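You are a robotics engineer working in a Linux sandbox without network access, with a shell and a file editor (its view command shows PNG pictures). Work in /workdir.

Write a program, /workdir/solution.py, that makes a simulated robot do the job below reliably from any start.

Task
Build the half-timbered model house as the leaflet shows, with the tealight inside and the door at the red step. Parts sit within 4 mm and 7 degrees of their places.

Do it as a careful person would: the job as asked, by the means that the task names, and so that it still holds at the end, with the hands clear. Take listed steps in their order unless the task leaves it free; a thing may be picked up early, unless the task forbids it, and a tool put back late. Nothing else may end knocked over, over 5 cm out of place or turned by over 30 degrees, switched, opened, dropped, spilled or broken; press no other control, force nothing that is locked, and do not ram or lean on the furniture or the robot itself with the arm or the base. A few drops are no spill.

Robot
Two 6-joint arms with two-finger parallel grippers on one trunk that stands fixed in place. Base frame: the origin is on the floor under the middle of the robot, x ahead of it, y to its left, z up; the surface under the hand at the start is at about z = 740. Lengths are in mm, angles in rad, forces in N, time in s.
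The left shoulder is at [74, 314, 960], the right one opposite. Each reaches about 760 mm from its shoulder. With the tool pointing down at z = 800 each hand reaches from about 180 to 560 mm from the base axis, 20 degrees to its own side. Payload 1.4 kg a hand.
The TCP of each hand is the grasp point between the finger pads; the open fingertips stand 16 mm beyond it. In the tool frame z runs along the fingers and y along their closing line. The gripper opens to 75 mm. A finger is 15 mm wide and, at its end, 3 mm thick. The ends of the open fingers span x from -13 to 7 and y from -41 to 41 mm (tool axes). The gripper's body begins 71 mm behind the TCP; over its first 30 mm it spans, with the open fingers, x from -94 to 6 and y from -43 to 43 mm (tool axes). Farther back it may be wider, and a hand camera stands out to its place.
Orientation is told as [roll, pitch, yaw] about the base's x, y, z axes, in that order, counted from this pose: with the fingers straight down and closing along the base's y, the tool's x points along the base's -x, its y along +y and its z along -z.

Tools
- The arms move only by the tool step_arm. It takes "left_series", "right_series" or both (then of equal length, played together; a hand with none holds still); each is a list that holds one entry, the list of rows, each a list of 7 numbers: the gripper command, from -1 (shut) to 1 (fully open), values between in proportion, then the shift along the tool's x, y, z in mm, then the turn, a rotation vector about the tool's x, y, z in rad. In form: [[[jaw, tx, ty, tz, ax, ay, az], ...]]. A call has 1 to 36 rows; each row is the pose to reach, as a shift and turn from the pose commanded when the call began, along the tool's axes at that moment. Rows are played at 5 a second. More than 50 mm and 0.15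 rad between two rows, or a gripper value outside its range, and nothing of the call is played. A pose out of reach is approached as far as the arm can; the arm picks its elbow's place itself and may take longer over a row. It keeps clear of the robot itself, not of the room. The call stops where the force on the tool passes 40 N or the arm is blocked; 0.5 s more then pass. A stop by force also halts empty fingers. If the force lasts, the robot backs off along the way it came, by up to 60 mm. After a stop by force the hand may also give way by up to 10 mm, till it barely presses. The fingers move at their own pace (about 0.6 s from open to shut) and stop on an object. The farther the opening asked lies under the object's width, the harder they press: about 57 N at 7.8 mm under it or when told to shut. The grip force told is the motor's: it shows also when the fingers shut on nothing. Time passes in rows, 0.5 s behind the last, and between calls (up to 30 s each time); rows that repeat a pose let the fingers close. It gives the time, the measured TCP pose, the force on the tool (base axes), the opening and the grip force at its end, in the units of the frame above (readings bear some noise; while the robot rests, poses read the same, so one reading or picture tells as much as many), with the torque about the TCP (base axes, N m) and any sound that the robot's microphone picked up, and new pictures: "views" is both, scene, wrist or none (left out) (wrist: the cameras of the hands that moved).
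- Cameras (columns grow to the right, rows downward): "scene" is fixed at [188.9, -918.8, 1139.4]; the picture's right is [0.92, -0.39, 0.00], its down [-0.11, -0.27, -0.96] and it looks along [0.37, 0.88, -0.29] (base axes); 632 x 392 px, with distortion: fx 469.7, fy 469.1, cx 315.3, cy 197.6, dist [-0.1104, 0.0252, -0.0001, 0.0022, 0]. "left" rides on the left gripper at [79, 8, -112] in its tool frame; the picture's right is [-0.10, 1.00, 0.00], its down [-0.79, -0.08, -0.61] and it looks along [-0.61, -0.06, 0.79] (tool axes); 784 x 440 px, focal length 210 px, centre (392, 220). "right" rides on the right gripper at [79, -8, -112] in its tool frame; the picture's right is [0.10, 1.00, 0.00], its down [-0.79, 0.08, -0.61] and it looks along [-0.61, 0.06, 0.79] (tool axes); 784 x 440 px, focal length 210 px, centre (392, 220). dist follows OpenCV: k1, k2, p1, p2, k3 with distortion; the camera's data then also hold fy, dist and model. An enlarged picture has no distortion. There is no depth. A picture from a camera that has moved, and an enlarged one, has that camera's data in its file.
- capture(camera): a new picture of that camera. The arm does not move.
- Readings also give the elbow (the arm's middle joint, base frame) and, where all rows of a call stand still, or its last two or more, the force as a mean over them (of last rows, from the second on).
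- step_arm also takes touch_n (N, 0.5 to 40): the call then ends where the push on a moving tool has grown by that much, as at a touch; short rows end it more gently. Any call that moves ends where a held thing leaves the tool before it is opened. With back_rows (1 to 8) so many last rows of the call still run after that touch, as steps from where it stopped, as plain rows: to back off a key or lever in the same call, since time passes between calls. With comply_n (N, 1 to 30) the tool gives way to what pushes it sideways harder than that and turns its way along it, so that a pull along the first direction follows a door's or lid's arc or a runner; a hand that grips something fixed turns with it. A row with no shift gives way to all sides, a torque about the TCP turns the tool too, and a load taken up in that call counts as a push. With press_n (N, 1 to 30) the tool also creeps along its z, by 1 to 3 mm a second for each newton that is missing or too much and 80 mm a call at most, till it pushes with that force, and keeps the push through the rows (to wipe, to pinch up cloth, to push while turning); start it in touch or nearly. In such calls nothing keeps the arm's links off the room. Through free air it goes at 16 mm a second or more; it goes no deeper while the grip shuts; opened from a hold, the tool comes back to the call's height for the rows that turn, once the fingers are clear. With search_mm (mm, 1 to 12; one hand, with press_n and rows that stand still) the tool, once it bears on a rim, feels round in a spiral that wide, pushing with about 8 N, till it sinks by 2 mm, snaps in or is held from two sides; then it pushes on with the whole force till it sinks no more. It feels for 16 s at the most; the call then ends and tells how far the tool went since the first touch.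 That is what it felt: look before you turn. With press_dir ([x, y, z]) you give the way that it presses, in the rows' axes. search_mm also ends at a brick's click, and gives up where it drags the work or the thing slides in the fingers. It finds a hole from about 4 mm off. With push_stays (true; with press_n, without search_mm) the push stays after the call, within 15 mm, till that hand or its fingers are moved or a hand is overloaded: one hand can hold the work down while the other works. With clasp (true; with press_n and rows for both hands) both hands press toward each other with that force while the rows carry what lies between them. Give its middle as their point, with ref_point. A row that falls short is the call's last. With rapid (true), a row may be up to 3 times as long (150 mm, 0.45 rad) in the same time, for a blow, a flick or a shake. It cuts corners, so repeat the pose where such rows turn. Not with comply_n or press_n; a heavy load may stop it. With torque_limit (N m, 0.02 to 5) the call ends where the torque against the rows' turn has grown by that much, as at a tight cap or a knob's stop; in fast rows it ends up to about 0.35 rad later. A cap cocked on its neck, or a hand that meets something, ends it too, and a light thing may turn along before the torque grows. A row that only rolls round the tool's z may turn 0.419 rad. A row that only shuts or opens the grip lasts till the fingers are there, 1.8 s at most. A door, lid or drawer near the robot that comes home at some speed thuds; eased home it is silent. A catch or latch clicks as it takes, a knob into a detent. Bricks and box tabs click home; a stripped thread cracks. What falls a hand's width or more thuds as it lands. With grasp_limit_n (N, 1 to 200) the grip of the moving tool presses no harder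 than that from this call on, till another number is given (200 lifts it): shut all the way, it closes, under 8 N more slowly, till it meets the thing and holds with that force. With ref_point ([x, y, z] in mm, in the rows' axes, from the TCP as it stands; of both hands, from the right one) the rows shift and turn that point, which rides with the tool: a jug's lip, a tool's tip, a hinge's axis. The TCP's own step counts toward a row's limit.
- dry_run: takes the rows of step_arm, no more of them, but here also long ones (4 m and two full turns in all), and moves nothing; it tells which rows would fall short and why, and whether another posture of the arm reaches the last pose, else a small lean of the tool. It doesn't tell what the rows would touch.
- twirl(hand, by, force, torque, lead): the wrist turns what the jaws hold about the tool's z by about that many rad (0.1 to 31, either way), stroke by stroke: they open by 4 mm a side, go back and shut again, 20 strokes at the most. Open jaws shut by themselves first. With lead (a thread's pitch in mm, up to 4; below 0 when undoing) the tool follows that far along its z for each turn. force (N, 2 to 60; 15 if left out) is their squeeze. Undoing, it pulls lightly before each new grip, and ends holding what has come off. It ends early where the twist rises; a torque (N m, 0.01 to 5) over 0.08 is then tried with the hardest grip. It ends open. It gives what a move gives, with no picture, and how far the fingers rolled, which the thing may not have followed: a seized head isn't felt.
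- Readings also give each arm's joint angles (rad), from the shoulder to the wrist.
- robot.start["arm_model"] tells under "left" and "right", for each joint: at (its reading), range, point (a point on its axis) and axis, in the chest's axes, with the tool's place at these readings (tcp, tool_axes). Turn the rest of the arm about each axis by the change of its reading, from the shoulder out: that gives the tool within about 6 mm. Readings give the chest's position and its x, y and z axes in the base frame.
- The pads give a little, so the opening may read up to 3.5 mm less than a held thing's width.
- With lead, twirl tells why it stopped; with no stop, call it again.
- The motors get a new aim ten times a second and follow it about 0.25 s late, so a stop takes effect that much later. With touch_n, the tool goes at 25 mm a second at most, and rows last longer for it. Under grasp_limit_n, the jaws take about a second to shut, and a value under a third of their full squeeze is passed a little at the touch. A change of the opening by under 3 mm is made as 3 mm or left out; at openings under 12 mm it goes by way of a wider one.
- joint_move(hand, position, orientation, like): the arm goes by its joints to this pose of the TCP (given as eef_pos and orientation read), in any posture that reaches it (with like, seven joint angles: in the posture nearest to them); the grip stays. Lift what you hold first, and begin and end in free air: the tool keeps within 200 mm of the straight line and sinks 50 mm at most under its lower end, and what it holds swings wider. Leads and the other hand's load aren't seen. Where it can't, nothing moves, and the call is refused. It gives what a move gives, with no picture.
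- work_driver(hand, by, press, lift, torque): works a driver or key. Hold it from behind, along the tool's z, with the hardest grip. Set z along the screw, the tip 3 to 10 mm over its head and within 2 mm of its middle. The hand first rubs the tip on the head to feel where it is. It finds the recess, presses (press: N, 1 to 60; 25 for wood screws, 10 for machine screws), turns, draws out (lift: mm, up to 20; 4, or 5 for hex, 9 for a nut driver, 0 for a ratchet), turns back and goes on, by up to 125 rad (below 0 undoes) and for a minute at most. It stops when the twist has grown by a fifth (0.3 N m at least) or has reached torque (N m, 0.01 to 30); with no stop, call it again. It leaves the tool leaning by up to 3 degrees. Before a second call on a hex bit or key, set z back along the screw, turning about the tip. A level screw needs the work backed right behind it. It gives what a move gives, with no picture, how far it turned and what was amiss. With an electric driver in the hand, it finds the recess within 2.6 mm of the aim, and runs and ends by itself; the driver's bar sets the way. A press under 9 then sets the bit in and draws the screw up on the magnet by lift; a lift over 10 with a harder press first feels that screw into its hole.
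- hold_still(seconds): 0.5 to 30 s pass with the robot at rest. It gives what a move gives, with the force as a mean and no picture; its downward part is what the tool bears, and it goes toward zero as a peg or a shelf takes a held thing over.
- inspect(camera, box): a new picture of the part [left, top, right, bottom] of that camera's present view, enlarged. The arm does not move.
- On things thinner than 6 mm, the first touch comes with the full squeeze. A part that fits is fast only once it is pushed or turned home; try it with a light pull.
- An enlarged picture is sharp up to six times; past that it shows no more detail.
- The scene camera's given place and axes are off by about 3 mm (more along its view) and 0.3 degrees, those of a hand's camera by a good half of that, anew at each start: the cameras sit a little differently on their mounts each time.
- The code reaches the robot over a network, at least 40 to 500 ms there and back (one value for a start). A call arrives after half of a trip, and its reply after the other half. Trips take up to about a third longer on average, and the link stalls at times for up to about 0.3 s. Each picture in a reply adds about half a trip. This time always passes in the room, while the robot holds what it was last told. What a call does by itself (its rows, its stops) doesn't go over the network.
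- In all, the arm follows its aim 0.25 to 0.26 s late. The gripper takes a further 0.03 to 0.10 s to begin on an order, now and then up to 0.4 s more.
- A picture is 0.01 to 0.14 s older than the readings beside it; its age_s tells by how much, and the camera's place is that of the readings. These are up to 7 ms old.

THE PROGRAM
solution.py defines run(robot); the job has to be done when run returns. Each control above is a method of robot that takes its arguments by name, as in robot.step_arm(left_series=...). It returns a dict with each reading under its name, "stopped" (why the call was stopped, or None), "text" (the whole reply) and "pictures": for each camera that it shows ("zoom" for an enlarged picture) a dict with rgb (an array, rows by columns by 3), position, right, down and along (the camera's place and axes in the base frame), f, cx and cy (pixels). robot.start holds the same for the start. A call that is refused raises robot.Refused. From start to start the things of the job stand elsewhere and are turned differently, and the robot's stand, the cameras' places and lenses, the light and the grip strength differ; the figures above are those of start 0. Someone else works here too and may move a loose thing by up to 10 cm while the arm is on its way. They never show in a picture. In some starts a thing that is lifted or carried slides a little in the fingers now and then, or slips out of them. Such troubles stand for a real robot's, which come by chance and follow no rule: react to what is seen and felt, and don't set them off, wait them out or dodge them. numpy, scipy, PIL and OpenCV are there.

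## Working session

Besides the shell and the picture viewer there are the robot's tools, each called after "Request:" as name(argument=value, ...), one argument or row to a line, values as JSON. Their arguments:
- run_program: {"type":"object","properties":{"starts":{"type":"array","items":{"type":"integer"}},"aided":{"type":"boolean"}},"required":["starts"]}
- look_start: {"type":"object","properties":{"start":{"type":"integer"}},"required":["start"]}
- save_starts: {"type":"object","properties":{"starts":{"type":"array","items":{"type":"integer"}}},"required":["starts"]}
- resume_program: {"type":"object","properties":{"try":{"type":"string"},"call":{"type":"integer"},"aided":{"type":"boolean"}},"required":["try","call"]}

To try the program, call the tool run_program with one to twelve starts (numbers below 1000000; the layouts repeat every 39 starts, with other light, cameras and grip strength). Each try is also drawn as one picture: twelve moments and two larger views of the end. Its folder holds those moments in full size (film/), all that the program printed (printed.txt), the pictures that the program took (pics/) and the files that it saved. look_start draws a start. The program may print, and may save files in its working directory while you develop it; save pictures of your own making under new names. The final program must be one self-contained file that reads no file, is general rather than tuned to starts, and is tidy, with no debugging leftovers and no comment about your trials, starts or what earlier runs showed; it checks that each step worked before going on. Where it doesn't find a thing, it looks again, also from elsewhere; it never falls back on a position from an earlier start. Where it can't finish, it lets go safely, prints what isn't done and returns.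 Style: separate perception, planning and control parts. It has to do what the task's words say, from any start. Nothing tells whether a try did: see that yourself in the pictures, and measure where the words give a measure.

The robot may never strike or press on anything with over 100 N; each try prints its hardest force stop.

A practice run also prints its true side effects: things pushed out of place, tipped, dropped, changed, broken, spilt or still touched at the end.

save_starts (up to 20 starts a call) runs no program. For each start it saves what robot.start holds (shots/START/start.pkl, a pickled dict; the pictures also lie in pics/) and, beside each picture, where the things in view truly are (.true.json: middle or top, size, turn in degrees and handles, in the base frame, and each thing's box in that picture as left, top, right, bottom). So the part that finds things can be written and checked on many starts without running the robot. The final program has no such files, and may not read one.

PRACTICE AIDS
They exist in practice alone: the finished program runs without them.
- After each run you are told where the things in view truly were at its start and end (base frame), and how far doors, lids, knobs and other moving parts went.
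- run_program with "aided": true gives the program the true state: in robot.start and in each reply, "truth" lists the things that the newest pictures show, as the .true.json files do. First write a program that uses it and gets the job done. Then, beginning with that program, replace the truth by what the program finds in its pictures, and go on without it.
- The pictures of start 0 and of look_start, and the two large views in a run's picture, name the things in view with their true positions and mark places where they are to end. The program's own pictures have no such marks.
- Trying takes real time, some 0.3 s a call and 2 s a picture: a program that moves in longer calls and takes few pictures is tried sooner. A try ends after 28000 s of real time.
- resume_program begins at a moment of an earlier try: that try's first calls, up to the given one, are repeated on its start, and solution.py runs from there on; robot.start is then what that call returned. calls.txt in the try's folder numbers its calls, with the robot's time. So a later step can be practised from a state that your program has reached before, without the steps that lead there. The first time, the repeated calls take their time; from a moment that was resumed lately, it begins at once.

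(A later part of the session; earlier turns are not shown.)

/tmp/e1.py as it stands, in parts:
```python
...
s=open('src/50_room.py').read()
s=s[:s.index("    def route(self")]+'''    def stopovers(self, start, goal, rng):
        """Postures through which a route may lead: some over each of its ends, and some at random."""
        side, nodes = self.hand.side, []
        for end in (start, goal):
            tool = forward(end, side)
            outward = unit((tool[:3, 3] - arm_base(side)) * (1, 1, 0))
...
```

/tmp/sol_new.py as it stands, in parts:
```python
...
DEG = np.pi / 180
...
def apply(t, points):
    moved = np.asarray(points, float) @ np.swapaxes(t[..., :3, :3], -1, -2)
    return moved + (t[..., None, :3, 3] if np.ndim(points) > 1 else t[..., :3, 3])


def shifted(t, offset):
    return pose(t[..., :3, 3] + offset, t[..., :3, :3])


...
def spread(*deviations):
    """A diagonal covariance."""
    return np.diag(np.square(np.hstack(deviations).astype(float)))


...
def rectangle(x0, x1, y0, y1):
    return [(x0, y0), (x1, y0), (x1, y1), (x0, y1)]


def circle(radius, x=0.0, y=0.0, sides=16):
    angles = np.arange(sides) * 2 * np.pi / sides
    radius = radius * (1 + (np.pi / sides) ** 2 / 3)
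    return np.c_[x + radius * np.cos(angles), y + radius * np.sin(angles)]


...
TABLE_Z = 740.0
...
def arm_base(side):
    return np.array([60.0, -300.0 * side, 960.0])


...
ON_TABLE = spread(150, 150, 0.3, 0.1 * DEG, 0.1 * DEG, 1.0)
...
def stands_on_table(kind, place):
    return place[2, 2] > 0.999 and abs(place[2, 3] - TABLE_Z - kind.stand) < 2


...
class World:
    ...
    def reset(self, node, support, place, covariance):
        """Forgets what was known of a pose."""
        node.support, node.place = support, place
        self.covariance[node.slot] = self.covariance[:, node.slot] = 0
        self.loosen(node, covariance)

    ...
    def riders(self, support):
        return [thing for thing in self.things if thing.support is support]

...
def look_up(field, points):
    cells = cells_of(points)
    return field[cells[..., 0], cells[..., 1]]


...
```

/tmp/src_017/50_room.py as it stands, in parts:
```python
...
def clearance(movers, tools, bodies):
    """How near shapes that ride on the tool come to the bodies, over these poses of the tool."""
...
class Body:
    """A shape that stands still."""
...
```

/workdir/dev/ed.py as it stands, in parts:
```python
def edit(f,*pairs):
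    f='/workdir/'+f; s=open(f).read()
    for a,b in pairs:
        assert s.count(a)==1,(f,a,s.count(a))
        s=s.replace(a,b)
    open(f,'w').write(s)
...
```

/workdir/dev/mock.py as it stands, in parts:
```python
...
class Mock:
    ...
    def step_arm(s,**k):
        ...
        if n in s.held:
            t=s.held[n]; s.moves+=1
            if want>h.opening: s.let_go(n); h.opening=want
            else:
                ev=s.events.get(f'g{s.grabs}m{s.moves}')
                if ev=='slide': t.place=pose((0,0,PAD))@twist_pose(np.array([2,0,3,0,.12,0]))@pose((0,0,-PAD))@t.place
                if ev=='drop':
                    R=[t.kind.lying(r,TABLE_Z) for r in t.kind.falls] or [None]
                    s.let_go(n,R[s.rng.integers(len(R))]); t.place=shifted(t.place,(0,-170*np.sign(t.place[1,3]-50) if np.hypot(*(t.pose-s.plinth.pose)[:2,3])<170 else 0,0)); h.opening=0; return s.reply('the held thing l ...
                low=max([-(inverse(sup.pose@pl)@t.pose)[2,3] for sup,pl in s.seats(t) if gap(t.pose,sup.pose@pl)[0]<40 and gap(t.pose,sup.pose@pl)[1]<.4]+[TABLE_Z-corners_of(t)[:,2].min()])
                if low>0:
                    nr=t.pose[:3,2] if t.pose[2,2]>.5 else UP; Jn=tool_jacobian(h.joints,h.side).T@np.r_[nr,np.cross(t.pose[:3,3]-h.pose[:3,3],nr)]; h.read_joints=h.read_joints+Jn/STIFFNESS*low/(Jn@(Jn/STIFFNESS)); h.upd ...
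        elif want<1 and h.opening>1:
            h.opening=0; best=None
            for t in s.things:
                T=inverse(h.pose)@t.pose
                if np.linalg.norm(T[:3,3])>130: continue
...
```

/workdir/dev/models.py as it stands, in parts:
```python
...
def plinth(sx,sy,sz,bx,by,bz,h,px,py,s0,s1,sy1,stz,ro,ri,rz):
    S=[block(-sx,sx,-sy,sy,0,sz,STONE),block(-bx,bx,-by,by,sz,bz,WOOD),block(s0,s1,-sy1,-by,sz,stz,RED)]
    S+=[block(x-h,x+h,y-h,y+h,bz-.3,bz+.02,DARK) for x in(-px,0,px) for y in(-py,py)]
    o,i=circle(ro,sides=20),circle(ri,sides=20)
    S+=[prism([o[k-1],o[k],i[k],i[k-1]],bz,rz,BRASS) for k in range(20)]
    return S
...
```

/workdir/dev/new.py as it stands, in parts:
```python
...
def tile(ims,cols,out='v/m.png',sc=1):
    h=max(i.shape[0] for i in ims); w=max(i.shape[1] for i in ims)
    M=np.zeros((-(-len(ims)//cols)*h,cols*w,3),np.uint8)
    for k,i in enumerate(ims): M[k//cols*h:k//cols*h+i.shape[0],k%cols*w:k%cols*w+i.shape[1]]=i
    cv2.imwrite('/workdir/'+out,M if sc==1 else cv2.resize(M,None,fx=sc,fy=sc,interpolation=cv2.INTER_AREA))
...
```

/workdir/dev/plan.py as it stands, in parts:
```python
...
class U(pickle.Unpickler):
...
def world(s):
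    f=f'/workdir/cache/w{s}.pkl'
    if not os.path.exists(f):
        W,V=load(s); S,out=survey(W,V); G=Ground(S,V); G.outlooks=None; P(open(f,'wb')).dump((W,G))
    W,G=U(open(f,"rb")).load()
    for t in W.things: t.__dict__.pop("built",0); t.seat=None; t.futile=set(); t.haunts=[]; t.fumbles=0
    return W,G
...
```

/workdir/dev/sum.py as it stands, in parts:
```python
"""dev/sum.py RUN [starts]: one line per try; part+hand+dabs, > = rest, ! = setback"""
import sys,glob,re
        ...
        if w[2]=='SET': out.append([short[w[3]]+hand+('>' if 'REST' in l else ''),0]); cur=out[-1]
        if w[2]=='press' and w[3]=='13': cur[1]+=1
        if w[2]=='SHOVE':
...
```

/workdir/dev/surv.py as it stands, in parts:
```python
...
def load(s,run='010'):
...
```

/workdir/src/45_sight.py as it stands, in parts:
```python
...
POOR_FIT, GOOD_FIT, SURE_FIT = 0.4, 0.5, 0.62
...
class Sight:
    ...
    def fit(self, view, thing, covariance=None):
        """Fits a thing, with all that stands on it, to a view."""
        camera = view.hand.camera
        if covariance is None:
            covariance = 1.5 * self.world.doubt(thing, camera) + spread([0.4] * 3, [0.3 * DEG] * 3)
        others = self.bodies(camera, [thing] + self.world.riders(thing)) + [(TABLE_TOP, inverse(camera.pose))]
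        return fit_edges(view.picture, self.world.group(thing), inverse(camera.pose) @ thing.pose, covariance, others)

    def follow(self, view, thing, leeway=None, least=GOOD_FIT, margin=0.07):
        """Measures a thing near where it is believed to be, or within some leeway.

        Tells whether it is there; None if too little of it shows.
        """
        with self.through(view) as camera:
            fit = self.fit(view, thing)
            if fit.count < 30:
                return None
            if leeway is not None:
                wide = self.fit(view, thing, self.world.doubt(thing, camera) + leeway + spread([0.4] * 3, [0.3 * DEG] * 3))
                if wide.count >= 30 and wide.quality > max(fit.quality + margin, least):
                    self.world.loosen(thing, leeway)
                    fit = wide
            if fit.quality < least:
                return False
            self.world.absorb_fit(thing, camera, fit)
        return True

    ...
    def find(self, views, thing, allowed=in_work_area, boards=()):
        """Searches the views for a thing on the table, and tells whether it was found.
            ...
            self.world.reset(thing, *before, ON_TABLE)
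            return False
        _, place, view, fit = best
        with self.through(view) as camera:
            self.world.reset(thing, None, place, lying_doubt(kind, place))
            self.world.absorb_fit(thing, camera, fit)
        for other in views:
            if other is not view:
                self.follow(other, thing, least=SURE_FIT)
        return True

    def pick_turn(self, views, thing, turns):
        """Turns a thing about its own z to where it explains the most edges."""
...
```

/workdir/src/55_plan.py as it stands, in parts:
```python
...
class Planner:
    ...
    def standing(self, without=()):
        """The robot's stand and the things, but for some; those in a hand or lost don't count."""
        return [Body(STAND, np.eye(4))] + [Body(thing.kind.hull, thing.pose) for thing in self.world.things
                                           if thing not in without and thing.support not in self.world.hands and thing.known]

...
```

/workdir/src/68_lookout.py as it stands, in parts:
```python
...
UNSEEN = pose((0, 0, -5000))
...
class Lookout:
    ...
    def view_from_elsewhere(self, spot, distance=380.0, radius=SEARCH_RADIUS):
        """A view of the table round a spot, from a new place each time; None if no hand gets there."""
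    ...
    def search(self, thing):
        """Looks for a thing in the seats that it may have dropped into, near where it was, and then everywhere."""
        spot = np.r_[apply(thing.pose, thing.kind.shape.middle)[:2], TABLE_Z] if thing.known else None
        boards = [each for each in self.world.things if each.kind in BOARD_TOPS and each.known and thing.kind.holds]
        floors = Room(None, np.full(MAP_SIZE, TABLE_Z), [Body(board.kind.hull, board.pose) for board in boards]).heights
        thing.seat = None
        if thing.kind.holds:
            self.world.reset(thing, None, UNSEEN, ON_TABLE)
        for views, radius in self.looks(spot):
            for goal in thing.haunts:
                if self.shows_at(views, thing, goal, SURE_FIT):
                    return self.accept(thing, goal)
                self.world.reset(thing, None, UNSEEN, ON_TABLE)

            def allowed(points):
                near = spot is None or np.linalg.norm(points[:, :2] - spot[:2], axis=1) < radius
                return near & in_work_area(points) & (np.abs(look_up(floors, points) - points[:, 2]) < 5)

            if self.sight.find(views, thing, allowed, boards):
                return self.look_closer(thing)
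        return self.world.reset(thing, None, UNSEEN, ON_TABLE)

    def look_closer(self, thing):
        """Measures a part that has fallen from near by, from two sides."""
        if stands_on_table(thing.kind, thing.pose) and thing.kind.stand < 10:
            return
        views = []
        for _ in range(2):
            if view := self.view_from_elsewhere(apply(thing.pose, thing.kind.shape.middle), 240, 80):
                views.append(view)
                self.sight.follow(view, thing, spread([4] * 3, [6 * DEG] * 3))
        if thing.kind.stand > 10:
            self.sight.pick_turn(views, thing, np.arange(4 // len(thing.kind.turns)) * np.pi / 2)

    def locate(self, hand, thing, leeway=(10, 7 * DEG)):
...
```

```bash
cd /workdir && awk '{n=substr($2,2)+0; if(n>=114&&n<=145)print}' mock/19/trace.txt | grep -E "fit|view|SEARCH|FOUND|PRINT" | cut -c8-130 | sed -E 's/ +/ /g' | head -90
```

```text
c114 PRINT Setback: the left arm stopped: the held thing left the tool.
c114 SEARCH corner post (488,-34,843 y127)
c115 view left zoom 1.6
c116 view right zoom 3.2
c116 fit plinth q0.65 n699 [0.3 0.2 0.4][0.0 0.1 -0.0] 
c116 fit plinth q0.65 n706 [0.3 0.3 0.5][0.1 0.1 -0.0] wide
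c116 fit corner post q0.10 n335 [0.6 1.3 0.2][0.4 -1.0 0.3] 
c116 fit corner post q0.15 n343 [1.1 3.6 0.1][1.2 -7.0 -5.4] wide
c116 fit plinth q0.63 n641 [0.2 0.4 -0.3][0.1 0.0 0.0] 
c116 fit plinth q0.63 n640 [0.2 0.5 -0.4][0.1 -0.0 0.0] wide
c116 fit corner post q0.12 n323 [2.3 -1.1 0.6][-1.2 0.1 -0.8] 
c116 fit corner post q0.16 n321 [2.3 -4.1 0.9][-3.4 -0.2 -4.1] wide
c116 fit post rack q0.00 n0 [0.0 0.0 -0.0][0.0 0.0 0.0] 
c116 fit corner post q0.00 n0 [-0.0 0.0 -0.0][0.0 0.0 0.0] 
c116 fit post rack q0.66 n374 [-0.2 -0.9 0.4][-0.1 -0.0 -0.1] 
c116 fit post rack q0.66 n374 [-0.2 -1.1 0.4][-0.2 0.0 -0.1] wide
c116 fit corner post q0.33 n79 [1.1 2.4 0.2][-0.2 0.0 2.5] 
c116 fit corner post q0.71 n37 [5.2 10.2 -9.0][-1.4 7.4 -12.0] wide
c116 PRINT Setback: the corner post stands 18.0 mm and 14 degrees off.
c119 view left zoom 2.0
c119 fit post rack q0.77 n595 [-0.3 -0.3 0.0][0.0 0.0 0.1] 
c119 fit post rack q0.77 n595 [-0.3 -0.4 0.0][0.0 0.0 0.1] wide
c119 fit corner post q0.05 n112 [1.7 -1.0 1.2][1.7 1.8 -2.6] 
c121 view left zoom 1.6
c121 fit post rack q0.77 n566 [-0.1 -0.1 0.1][0.0 0.0 0.0] 
c121 fit post rack q0.77 n566 [-0.1 -0.1 0.1][0.0 0.0 0.0] wide
c121 fit corner post q0.16 n72 [1.3 -0.6 1.9][1.8 6.1 -0.7] 
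c125 PRINT Setback: the corner post isn't where it was.
c125 SEARCH corner post (469,390,748 y-101)
c126 view left zoom 1.9
c127 view right zoom 4.1
c127 fit post rack q0.77 n596 [-0.1 -0.1 0.1][0.0 -0.0 0.0] 
c127 fit post rack q0.77 n595 [-0.1 -0.1 0.1][0.0 -0.0 0.0] wide
c127 fit corner post q0.06 n112 [0.3 -1.4 -0.3][1.2 0.4 -1.4] 
c127 fit corner post q0.05 n79 [1.1 -1.3 -1.2][3.8 5.4 1.1] wide
c127 fit post rack q0.73 n339 [0.1 -0.9 0.1][-0.1 -0.0 -0.4] 
c127 fit post rack q0.73 n339 [0.1 -0.9 0.1][-0.1 -0.0 -0.4] wide
c127 fit corner post q0.43 n39 [0.2 1.3 -0.1][0.5 0.0 -1.3] 
c127 fit corner post q0.63 n33 [1.3 2.2 -2.3][1.8 4.3 2.5] wide
c127 PRINT Setback: the corner post stands 5.4 mm and 5 degrees off.
c129 view left zoom 2.6
c129 fit post rack q0.80 n713 [-0.0 0.3 0.2][0.0 -0.1 0.1] 
c129 fit post rack q0.80 n713 [-0.0 0.3 0.2][0.0 -0.1 0.1] wide
c129 fit corner post q0.12 n211 [-0.0 1.8 0.1][1.3 0.3 8.6] 
c131 view left zoom 1.8
c131 fit post rack q0.77 n652 [-0.1 0.1 0.1][0.0 -0.1 0.1] 
c131 fit post rack q0.77 n651 [-0.1 0.1 0.1][0.0 -0.1 0.1] wide
c131 fit corner post q0.04 n183 [-2.1 -2.2 -2.2][-1.4 -2.7 -10.2] 
c135 PRINT Setback: the corner post isn't where it was.
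c135 SEARCH corner post (471,388,746 y-99)
c136 view left zoom 1.8
c137 view right zoom 4.1
c137 fit post rack q0.80 n717 [0.0 0.1 0.1][-0.0 -0.1 0.1] 
c137 fit post rack q0.80 n718 [0.0 0.1 0.1][-0.0 -0.1 0.1] wide
c137 fit corner post q0.16 n129 [0.4 -0.9 -0.2][0.6 0.1 5.0] 
c137 fit corner post q0.16 n138 [0.6 -0.1 -0.7][-2.1 -0.4 8.6] wide
c137 fit post rack q0.75 n319 [0.1 -0.1 0.1][-0.0 0.0 0.0] 
c137 fit post rack q0.75 n322 [0.1 -0.1 0.1][-0.1 -0.0 0.0] wide
c137 fit corner post q0.51 n26 [-0.0 0.3 -0.0][0.2 -0.0 -0.0] 
c137 fit corner post q0.28 n38 [2.1 0.8 6.2][1.5 -2.5 2.8] wide
c137 fit corner post q0.19 n40 [1.4 -4.1 2.8][-5.4 1.3 0.3] wide
c137 fit corner post q0.05 n87 [-1.1 1.6 1.3][2.1 -3.0 0.7] wide
c137 fit corner post q0.10 n52 [-1.4 -2.4 3.7][-2.3 1.8 1.3] wide
c137 fit corner post q0.13 n43 [-1.0 -3.7 8.6][1.1 0.4 2.3] wide
c137 fit corner post q0.05 n48 [0.7 -0.5 -3.0][0.0 -0.7 0.1] wide
c137 fit corner post q0.11 n69 [3.0 1.4 7.5][-2.0 -3.1 0.9] wide
c137 fit corner post q0.07 n78 [2.1 0.7 -1.4][1.0 -6.8 -1.2] wide
c137 fit corner post q0.11 n40 [-1.2 -2.3 1.9][-2.9 2.3 -0.6] wide
c137 fit corner post q0.10 n70 [-0.4 6.8 -0.1][-6.7 1.3 4.8] wide
c137 fit corner post q0.04 n125 [-0.0 3.5 0.0][0.1 0.2 0.9] wide
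c137 fit corner post q0.07 n57 [-4.3 -0.0 -0.2][0.4 2.8 0.8] wide
c137 fit corner post q0.04 n137 [-2.2 -0.1 -0.0][-0.1 0.7 0.6] wide
c137 fit corner post q0.25 n162 [2.6 3.0 0.4][0.1 -0.9 -19.4] wide
c137 fit corner post q0.06 n39 [5.7 -0.8 4.0][0.1 5.9 1.1] wide
c137 fit corner post q0.04 n244 [1.7 2.7 -0.0][1.4 -1.1 -7.7] wide
c137 fit corner post q0.03 n105 [0.1 -3.4 -0.1][-0.7 0.0 0.7] wide
c137 fit corner post q0.06 n146 [2.8 -0.0 0.4][0.8 0.5 1.9] wide
c137 fit corner post q0.09 n171 [-0.7 0.9 6.3][-5.8 1.5 -2.5] wide
c137 fit corner post q0.14 n167 [-6.1 -13.2 -1.7][-11.4 5.9 -8.7] wide
c139 view left zoom 1.8
c139 fit post rack q0.76 n599 [0.1 0.3 0.2][0.1 -0.0 0.1] 
c139 fit post rack q0.76 n599 [0.1 0.3 0.2][0.1 -0.0 0.1] wide
c139 fit corner post q0.09 n167 [0.2 -0.3 -0.1][0.2 0.1 -0.8] 
c139 fit corner post q0.15 n166 [5.4 -4.1 1.5][1.7 -4.6 2.8] wide
c139 fit corner post q0.10 n385 [0.1 6.4 -1.8][-0.1 0.6 -0.4] wide
c139 fit corner post q0.16 n117 [3.5 -5.3 -3.8][-6.6 -2.7 5.2] wide
c139 fit corner post q0.39 n107 [-1.0 1.1 -9.5][-0.8 -0.6 3.0] wide
c139 fit corner post q0.24 n342 [5.0 2.2 -3.8][4.5 0.2 1.1] wide
c139 fit corner post q0.18 n133 [-4.6 -2.1 -4.2][-1.1 5.1 6.1] wide
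c139 fit corner post q0.28 n107 [9.0 1.8 -3.6][3.5 -7.3 0.9] wide
```

```bash
cd /workdir && python3 - <<'E'
exec(open('dev/ed.py').read())
edit('src/45_sight.py',
("""            if fit.count < 30:
                return None""","""            fewest = 90 if least >= SURE_FIT else 30
            if fit.count < fewest:
                return None"""),
("if wide.count >= 30 and","if wide.count >= fewest and"),
("self.follow(other, thing, least=SURE_FIT)","self.follow(other, thing, least=GOOD_FIT + 0.1)"))
edit('src/68_lookout.py',
("""            if self.sight.find(views, thing, allowed, boards):
                return self.look_closer(thing)
        return self.world.reset(thing, None, UNSEEN, ON_TABLE)
""","""            if self.sight.find(views, thing, allowed, boards) and self.look_closer(thing):
                return
            if thing.kind.holds:
                self.world.reset(thing, None, UNSEEN, ON_TABLE)
        self.world.reset(thing, None, UNSEEN, ON_TABLE)
"""),
('''        """Measures a part that has fallen from near by, from two sides."""
        if stands_on_table(thing.kind, thing.pose) and thing.kind.stand < 10:
            return
        views = []
        for _ in range(2):
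            if view := self.view_from_elsewhere(apply(thing.pose, thing.kind.shape.middle), 240, 80):
                views.append(view)
                self.sight.follow(view, thing, spread([4] * 3, [6 * DEG] * 3))
        if thing.kind.stand > 10:
            self.sight.pick_turn(views, thing, np.arange(4 // len(thing.kind.turns)) * np.pi / 2)
''','''        """Measures a part that seems to have fallen from near by, from two sides; tells whether it is there."""
        if stands_on_table(thing.kind, thing.pose) and thing.kind.stand < 10:
            return True
        views = [self.view_from_elsewhere(apply(thing.pose, thing.kind.shape.middle), 240, 80) for _ in range(2)]
        views = [view for view in views if view and self.sight.follow(view, thing, spread([4] * 3, [6 * DEG] * 3), SURE_FIT)]
        if views and thing.kind.stand > 10:
            self.sight.pick_turn(views, thing, np.arange(4 // len(thing.kind.turns)) * np.pi / 2)
        return bool(views)
'''))
E
cat > /tmp/q.py <<'E'
exec(open('/workdir/dev/plan.py').read().split("if __name__")[0])
def fail(s):
    W,G,wt,i,gp=U(open(f'/tmp/fail{s}.pkl','rb')).load(); PL=Planner(W); PL.ground=G; PL.waiting=dict(zip(W.hands,wt)); return W,PL,W.things[i],gp
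def plot(PL,name='v/m.png',more=()):
    im=np.full((950,1300,3),255,np.uint8); px=lambda p:np.int32(np.c_[650-p[:,1],950-p[:,0]])
    H=PL.ground.heights
    pts=np.stack(np.meshgrid(np.arange(0,950,4),np.arange(-650,650,4)),-1).reshape(-1,2).astype(float); h=look_up(H,pts); inl=look_up(PL.ground.inland,pts)
    for p,a,b in zip(px(pts),h,inl): cv2.rectangle(im,tuple(map(int,p-4)),tuple(map(int,p)),(150,150,255) if a>TABLE_Z+1 else (200,235,200) if b>0 else (255,255,255),-1)
    for t in PL.world.things:
        for so in t.kind.hull.solids: cv2.polylines(im,[cv2.convexHull(px(apply(t.pose,so.corners)))],True,(0,0,0))
    for sd in(-1,1): cv2.circle(im,tuple(map(int,px(arm_base(sd)[None])[0])),709,(255,0,0))
    cv2.imwrite('/workdir/'+name,im); return im
E
(python3 dev/mock.py 19 g2m2=drop g5m2=drop g11m2=drop g14m2=slide g16m2=drop > /tmp/m2.txt 2>&1 &) ; python3 dev/plan.py 35 > /tmp/p35.txt; python3 - <<'E'
exec(open('/tmp/q.py').read())
tile([plot(fail(s)[1])[50:850,100:1200] for s in (4,32,35)],2,sc=.7)
E
grep -E "shove|FAIL|roof" /tmp/p35.txt
```

```text
  shove plinth left (359,25,-6) lean 10
roof half     right (616,-208,-87)    -> (354,-13,-6)       cost 0.4+0.4 lean 20/65 slack 0 routes 3,3 dip 0,0 0.2s 
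  shove roof half left (693,361,-151) lean 54
  shove roof half left (700,344,-136) lean 10
  shove roof half left (712,329,-126) lean 20
  FAIL roof half (712,329,-126) left rough 12 approach 8 good [(66, np.float64(2.3)), (67, np.float64(1.8)), (68, np.float64(3.8)), (69, np.float64(5.0)), (108, np.float64(2.5)), (109, np.float64(2.4))] set 66 53 [8, 9, 10, 11, 12, 29, 30, 31] 
  FAIL roof half (712,329,-126) right rough 0 approach 0 good [] set 6 6 [0, 1, 42, 43, 84, 85] 
35: (431,27,-17)->(359,25,-6) l 7s | teL2 coL0 coL0 coL0 coL0 waL0 waL0 plL1 plL1 brL0 brL1 wiL1 doL1 tiR0 gaR1 gaR4~15 riR3 roR1 ro-s ro-s ro-s **roof half ['(712,329,-126)']** chR6~30 26sTraceback (most recent call last):
  File "<stdin>", line 1, in <module>
  File "<string>", line 1, in <module>
  File "<string>", line 1
    exec(open('/workdir/dev/surv.py').read().split("
                                                   ^
SyntaxError: unterminated string literal (detected at line 1)
```

View /workdir/v/m.png

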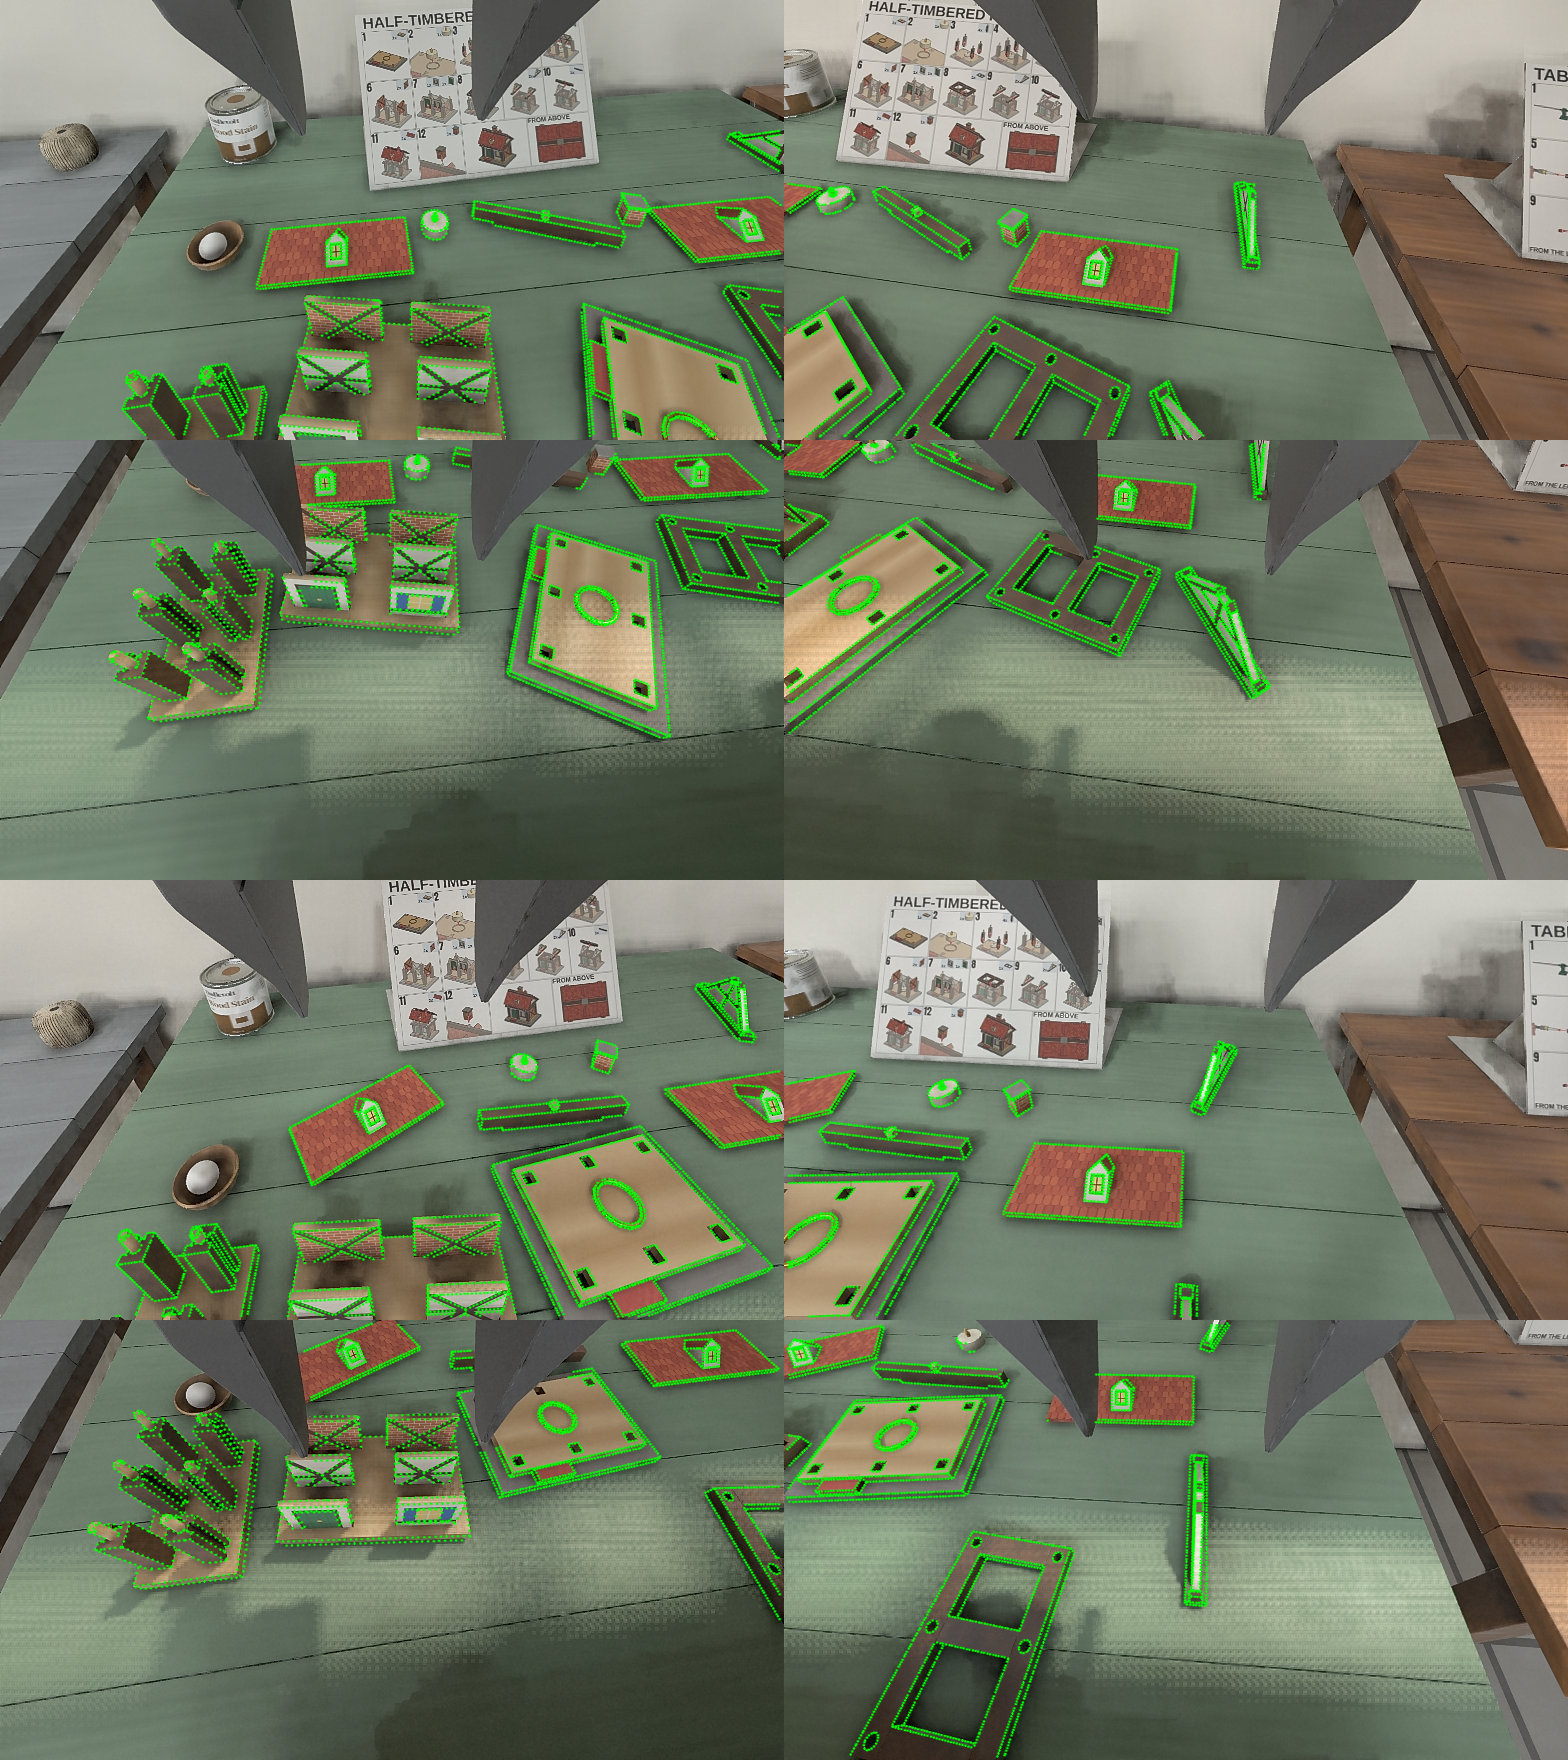

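```bash
cd /workdir && sed -i '1s/.*/exec(open("\/workdir\/dev\/plan.py").read().split("def lean")[0])/' /tmp/q.py && cp /tmp/q.py dev/q.py && python3 - <<'E'
exec(open('/workdir/dev/q.py').read())
tile([plot(fail(s)[1])[50:850,100:1200] for s in (4,32,35)],2,sc=.6)
E
cat /tmp/m2.txt
```

```text
(no output)
```

View /workdir/v/m.png

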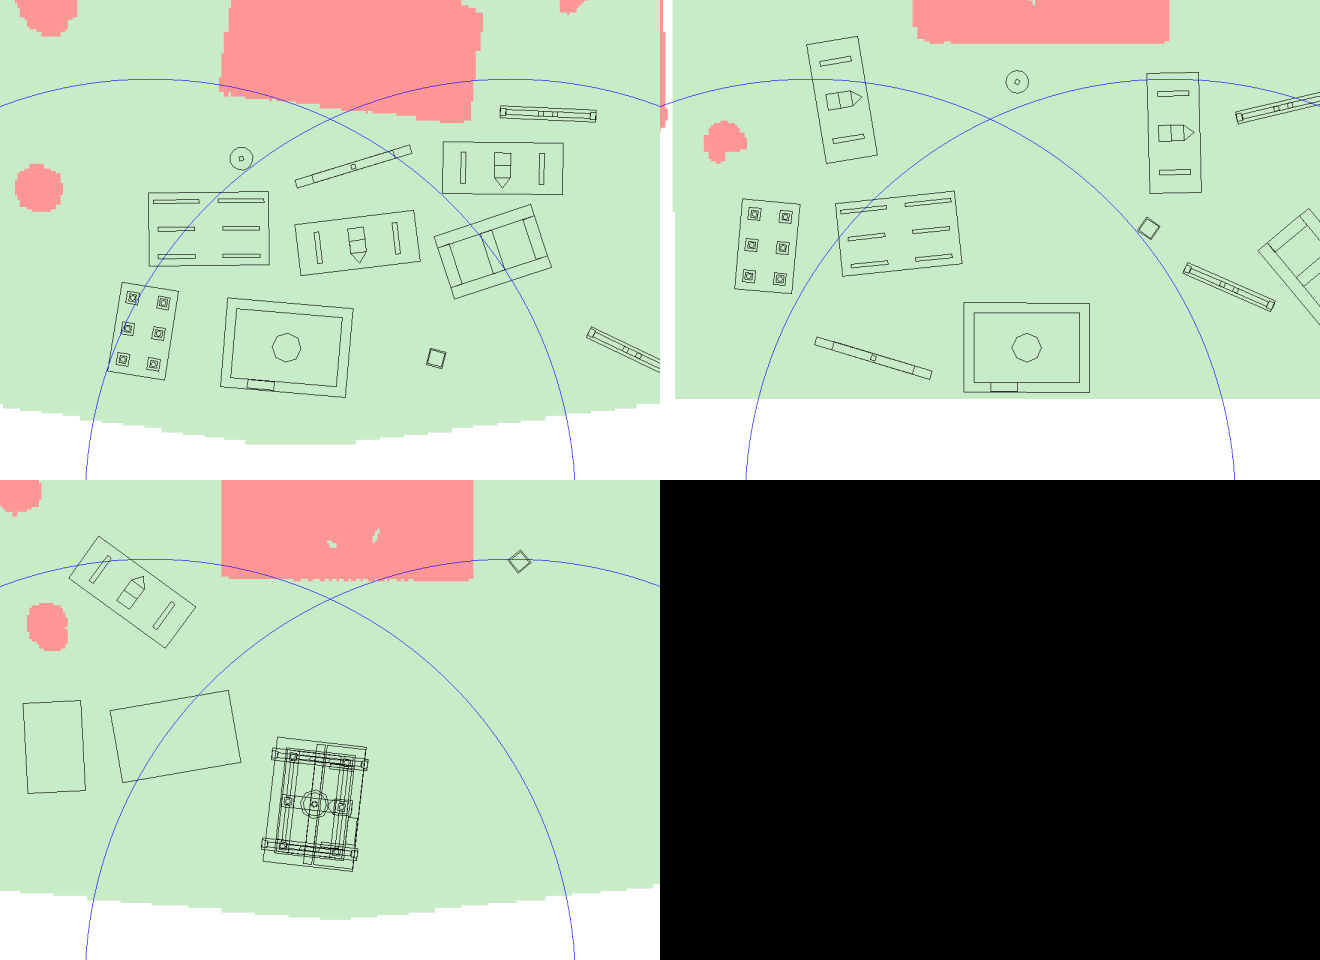

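```bash
cd /workdir && sleep 100; cat /tmp/m2.txt; grep -E "TAKE|SET|PRINT|SEARCH|FOUND|STOP" mock/19/trace.txt | cut -c1-130 | sed -n 14,75p; cat src/25_arm.py | sed -n 1,45p
```

```text
built 4 t 334 pics 66 cpu 83 | 330s Setback: there is no way to build the corner post in. | 330s Setback: there is no way to build the corner post in. | 334s Not built in: corner post, wall post, wall post, plaster panel, plaster panel, brick panel, brick panel, window panel, door panel, timber frame, gable, gable, ridge beam, roof half, roof half, chimney.
truly on plinth: 4
 195.8 c114 SET corner post (408,-91,764 y99) cost 0.2 lean 20 
 201.4 c115 STOPPED the held thing left the tool
 201.4 c115 PRINT Setback: the left arm stopped: the held thing left the tool.
 201.4 c115 SEARCH corner post (430,-30,826 y127)
 291.6 c158 FOUND corner post (260,-115,766 y10) up [-0.0 0.0 1.0]
 291.6 c158 TAKE corner post left (239,191,750 y-171) cost 5.8 lean 20 slack 15 grip [0.0 -5.0 60.0] cpu 51
 309.0 c166 SET corner post (394,-2,764 y-171) cost 0.4 lean 70 
 330.2 c180 PRINT Setback: there is no way to build the corner post in.
 330.2 c180 PRINT Setback: there is no way to build the corner post in.
 330.2 c180 PRINT Setback: there is no way to build the corner post in.
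 330.2 c180 PRINT Setback: there is no way to build the corner post in.
 330.2 c180 PRINT Setback: there is no way to build the corner post in.
 330.2 c180 PRINT Setback: there is no way to build the corner post in.
 330.2 c180 PRINT Setback: there is no way to build the corner post in.
 330.2 c180 PRINT Setback: there is no way to build the corner post in.
 330.2 c180 PRINT Setback: there is no way to build the corner post in.
 330.2 c180 PRINT Setback: there is no way to build the corner post in.
 334.2 c181 PRINT Not built in: corner post, wall post, wall post, plaster panel, plaster panel, brick panel, brick panel, window 
# ======================================================================
# The robot: kinematics and bodies. Side is +1 for the right arm, -1 for the left
# ======================================================================

JOINT_LOW = np.array([-1.7, -0.9, 0.44, -1.52, 0.3, -2.04])
JOINT_HIGH = np.array([1.7, 1.9, 2.7, 1.52, 2.84, 2.04])
UPPER_ARM, FOREARM, ELBOW_SET, WRIST, WRIST_SKEW = 264.0, 245.0, 60.0, 73.5, 0.0058
TCP = np.array([44.0, 0.0, 166.8])
FINGERS_DOWN = np.diag([-1.0, 1.0, -1.0])
PAD = 8.0  # from the TCP to the middle of the part of the fingers that grips
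FULL_OPENING = 75.0


def arm_base(side):
    return np.array([60.0, -300.0 * side, 960.0])


def chain(q, side):
    """A point on each joint's axis, the axes, and the tool's pose."""
    turn = rot_z(side * q[..., 0])
    points, axes = [arm_base(side) + 0 * turn[..., 0]], [side * turn[..., 2]]
    point = points[0] + 20 * turn[..., 0]
    for angle, link in ((q[..., 1], (0, 0, UPPER_ARM)), (q[..., 2], (-ELBOW_SET, 0, FOREARM)),
                        (q[..., 3] + WRIST_SKEW, (0, 0, WRIST))):
        points.append(point)
        axes.append(turn[..., 1])
        turn = turn @ rot_y(angle)
        point = point + turn @ link
    axes.append(side * turn[..., 0])
    turn = turn @ rot_x(side * (q[..., 4] - np.pi / 2))
    axes.append(side * turn[..., 2])
    turn = turn @ rot_z(side * q[..., 5])
    return np.stack(points + [point, point], -2), np.stack(axes, -2), pose(point + turn @ TCP, turn)


def forward(q, side):
    return chain(q, side)[2]


def tool_jacobian(q, side):
    """Speed and spin of the TCP for each joint, in the base's axes."""
    points, axes, tool = chain(q, side)
    return np.vstack([np.cross(axes, tool[:3, 3] - points).T, axes.T])
```

```bash
cd /workdir && awk '{n=substr($2,2)+0; if(n>=115&&n<=158)print}' mock/19/trace.txt | grep -E "fit corner|view|travel|FOUND" | cut -c8-130 | sed -E 's/ +/ /g' | awk '/fit/{q=substr($5,2)+0; if(q<0.45)next} {print}' | head -60
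```

```text
c116 view left zoom 1.8
c117 view right zoom 2.8
c119 travel left 2 [377 324 1040] w 75.0
c120 travel right 2 [443 -140 952] w 75.0
c121 view right zoom 2.2
c121 fit corner post q0.45 n149 [3.2 -4.2 -0.6][8.1 1.6 0.1] wide
c121 fit corner post q0.49 n98 [-0.7 1.7 8.3][-2.4 -1.5 -4.5] wide
c121 fit corner post q0.46 n61 [4.9 9.5 13.4][12.4 -4.2 3.8] wide
c121 fit corner post q0.54 n72 [-2.1 -0.1 12.0][-1.9 7.5 -5.5] wide
c122 travel right 2 [314 -328 911] w 75.0
c123 travel left 2 [423 120 898] w 75.0
c124 view left zoom 2.6
c125 travel left 2 [464 44 897] w 75.0
c126 view left zoom 2.4
c127 travel left 2 [377 324 1040] w 75.0
c128 travel right 2 [352 -88 947] w 75.0
c129 view right zoom 2.0
c130 travel right 2 [482 -127 977] w 75.0
c131 view right zoom 1.8
c131 fit corner post q0.57 n223 [7.4 -3.0 -0.2][-2.7 -1.0 0.1] wide
c132 travel right 2 [526 -450 978] w 75.0
c133 view right zoom 1.8
c135 travel right 2 [507 -128 963] w 75.0
c136 view right zoom 2.1
c137 travel right 2 [313 -328 911] w 75.0
c138 travel left 2 [486 157 978] w 75.0
c139 view left zoom 2.1
c139 fit corner post q0.64 n236 [-15.4 1.5 -2.7][1.2 3.4 -6.6] wide
c139 fit corner post q0.79 n170 [-2.6 15.4 -2.1][5.8 1.5 -1.4] wide
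c140 travel left 2 [495 193 886] w 75.0
c141 view left zoom 2.5
c142 travel left 2 [364 53 870] w 75.0
c143 view left zoom 2.2
c143 fit corner post q0.90 n58 [1.9 2.3 1.3][-3.4 1.3 3.7] wide
c143 fit corner post q0.71 n66 [-0.3 3.4 -0.1][-5.6 -0.3 0.5] wide
c144 travel left 2 [480 373 959] w 75.0
c145 view left zoom 2.0
c146 travel left 2 [377 323 1040] w 75.0
c147 travel right 2 [419 -520 952] w 75.0
c148 view right zoom 2.1
c148 fit corner post q0.66 n100 [-4.2 3.9 -15.5][6.8 3.1 0.0] wide
c148 fit corner post q0.52 n38 [-4.9 -7.9 7.3][-9.6 -1.8 -7.4] wide
c149 travel right 2 [396 -44 869] w 75.0
c150 view right zoom 2.5
c151 travel right 2 [323 -14 857] w 75.0
c152 view right zoom 2.3
c152 fit corner post q0.45 n173 [-4.7 -0.7 -4.3][-0.6 4.5 -0.2] wide
c153 travel right 2 [371 -160 965] w 75.0
c154 view right zoom 2.1
c154 fit corner post q0.48 n41 [12.9 -3.1 -0.4][-4.8 -0.0 -1.2] wide
c154 fit corner post q0.49 n127 [-4.7 -5.6 -1.5][-7.2 3.3 -1.1] wide
c154 fit corner post q0.73 n330 [3.7 -1.7 -3.8][-0.2 0.9 -6.5] wide
c155 travel right 2 [299 4 918] w 75.0
c156 view right zoom 2.5
c157 travel right 2 [347 -147 905] w 75.0
c158 view right zoom 3.0
c158 fit corner post q0.87 n301 [-2.6 -0.5 -7.8][0.2 -0.9 -1.9] 
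c158 fit corner post q0.84 n265 [-2.2 -0.5 -8.3][0.2 -0.9 -2.2] wide
c158 fit corner post q0.71 n389 [-0.7 -0.3 -1.1][0.1 -0.1 -0.9] 
c158 fit corner post q0.73 n323 [-0.8 -0.3 -1.5][0.2 -0.2 -1.3] wide
```

```bash
cd /workdir && python3 - <<'E'
exec(open('dev/ed.py').read())
edit('src/68_lookout.py',
("[Body(board.kind.hull, board.pose) for board in boards]).heights","self.crew.planner.standing([thing] + self.world.riders(thing))).heights"))
edit('dev/mock.py',("t.place=shifted(t.place,(0,-170*np.sign(t.place[1,3]-50) if np.hypot(*(t.pose-s.plinth.pose)[:2,3])<170 else 0,0)); h.opening=0","t.place=next(p for k in range(999) if clearance([(t.kind.hull,np.eye(4))],(p:=shifted(t.place,np.r_[s.rng.normal(size=2)*k*2,0]))[None],[Body(o.kind.hull,o.pose) for o in s.things if o is not t])>8 and 230<p[0,3]<650); h.opening=0"))
edit('dev/sum.py',("w[3]=='13'","w[3]=='13'"))
E
sed -n 1,75p src/50_room.py; ./build.sh dev/hook.py
```

```text
# ======================================================================
# Planning: keeping clear of things
# ======================================================================

TRAVEL_GAP = 15.0
SPARE_GAP = 22.0  # on top of that, where it costs no long detour
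LINK_GAP = 55.0
NEAR = 10.0  # clearances beyond this are all as good
PILLAR = Shape([prism(circle(65, sides=8), -110, 130, HAND)])
JOINT_WEIGHTS = np.array([450.0, 450.0, 350.0, 250.0, 200.0, 150.0])  # mm of travel for one rad


def raise_to_top(heights, shape, place):
    """Raises a height map to the top of a shape."""
    for solid in shape.solids:
        corners = apply(place, solid.corners)
        (i0, j0), (i1, j1) = cells_of(corners.min(0) - CELL), cells_of(corners.max(0) + CELL) + 1
        normals = solid.planes[:, :3] @ place[:3, :3].T
        offsets = solid.planes[:, 3] + normals @ place[:3, 3] + 0.55 * CELL * np.hypot(*normals[:, :2].T)
        rise = np.where(np.abs(normals[:, 2]) < 1e-6, 1e-6, normals[:, 2])
        levels = (offsets - MAP_POINTS[i0:i1, j0:j1] @ normals[:, :2].T) / rise
        top = levels[..., rise > 0].min(-1, initial=corners[:, 2].max())
        bottom = levels[..., rise < 0].max(-1, initial=corners[:, 2].min())
        heights[i0:i1, j0:j1] = np.maximum(heights[i0:i1, j0:j1], np.where(top >= bottom, top, 0))


def probe_depth(probing, probed, places):
    """How near the edges of one shape, at these poses in another's frame, come to that other."""
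    points = apply(places, probing.probes).reshape(-1, 3)
    points = points[((points > probed.low - NEAR) & (points < probed.high + NEAR)).all(1)]
    return probed.depths(points).min() if len(points) else NEAR


def clearance(movers, tools, bodies):
    """How near shapes that ride on the tool come to the bodies, over these poses of the tool."""
    least = NEAR
    for shape, inner in movers:
        places = tools @ inner
        corners = apply(places, shape.corners)
        low, high = corners.min((0, 1)) - NEAR, corners.max((0, 1)) + NEAR
        for body in bodies:
            if (body.low < high).all() and (body.high > low).all():
                within = body.back @ places
                least = min(least, probe_depth(shape, body.shape, within), probe_depth(body.shape, shape, inverse(within)))
                if least < 0:
                    return least
    return least


def cover_of(movers):
    return np.vstack([apply(inner, shape.cover) for shape, inner in movers])


class Body:
    """A shape that stands still."""

    def __init__(self, shape, place):
        self.shape, self.place, self.back = shape, place, inverse(place)
        corners = apply(place, shape.corners)
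        self.low, self.high = corners.min(0), corners.max(0)


class Room:
    """What one arm has to keep clear of: exactly near things, and by height maps on the way."""

    def __init__(self, hand, floor, bodies, heights=None):
        self.hand, self.floor, self.bodies = hand, floor, bodies
        self.heights = floor.copy() if heights is None else heights
        for body in bodies if heights is None else ():
            raise_to_top(self.heights, body.shape, body.place)

    def including(self, body):
        heights = self.heights.copy()
        raise_to_top(heights, body.shape, body.place)
        return Room(self.hand, self.floor, self.bodies + [body], heights)
```

```bash
cd /workdir && rm -rf /tmp/src_018 && cp -r src /tmp/src_018 && nohup bash -c "python3 dev/plan.py $(seq -s ' ' 0 38) - > /tmp/pall.txt 2>&1; python3 dev/mock.py 19 g2m2=drop g5m2=drop g11m2=drop g14m2=slide g16m2=drop > /tmp/m2.txt 2>&1" >/dev/null 2>&1 &
free -m; du -sh /workdir/runs; df -h /workdir | tail -1
```

```text
               total        used        free      shared  buff/cache   available
Mem:            3984         341        3474          13         413        3643
Swap:              0           0           0
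5.2G	/workdir/runs
/dev/vda        252G  7.1G   75G   9% /
```

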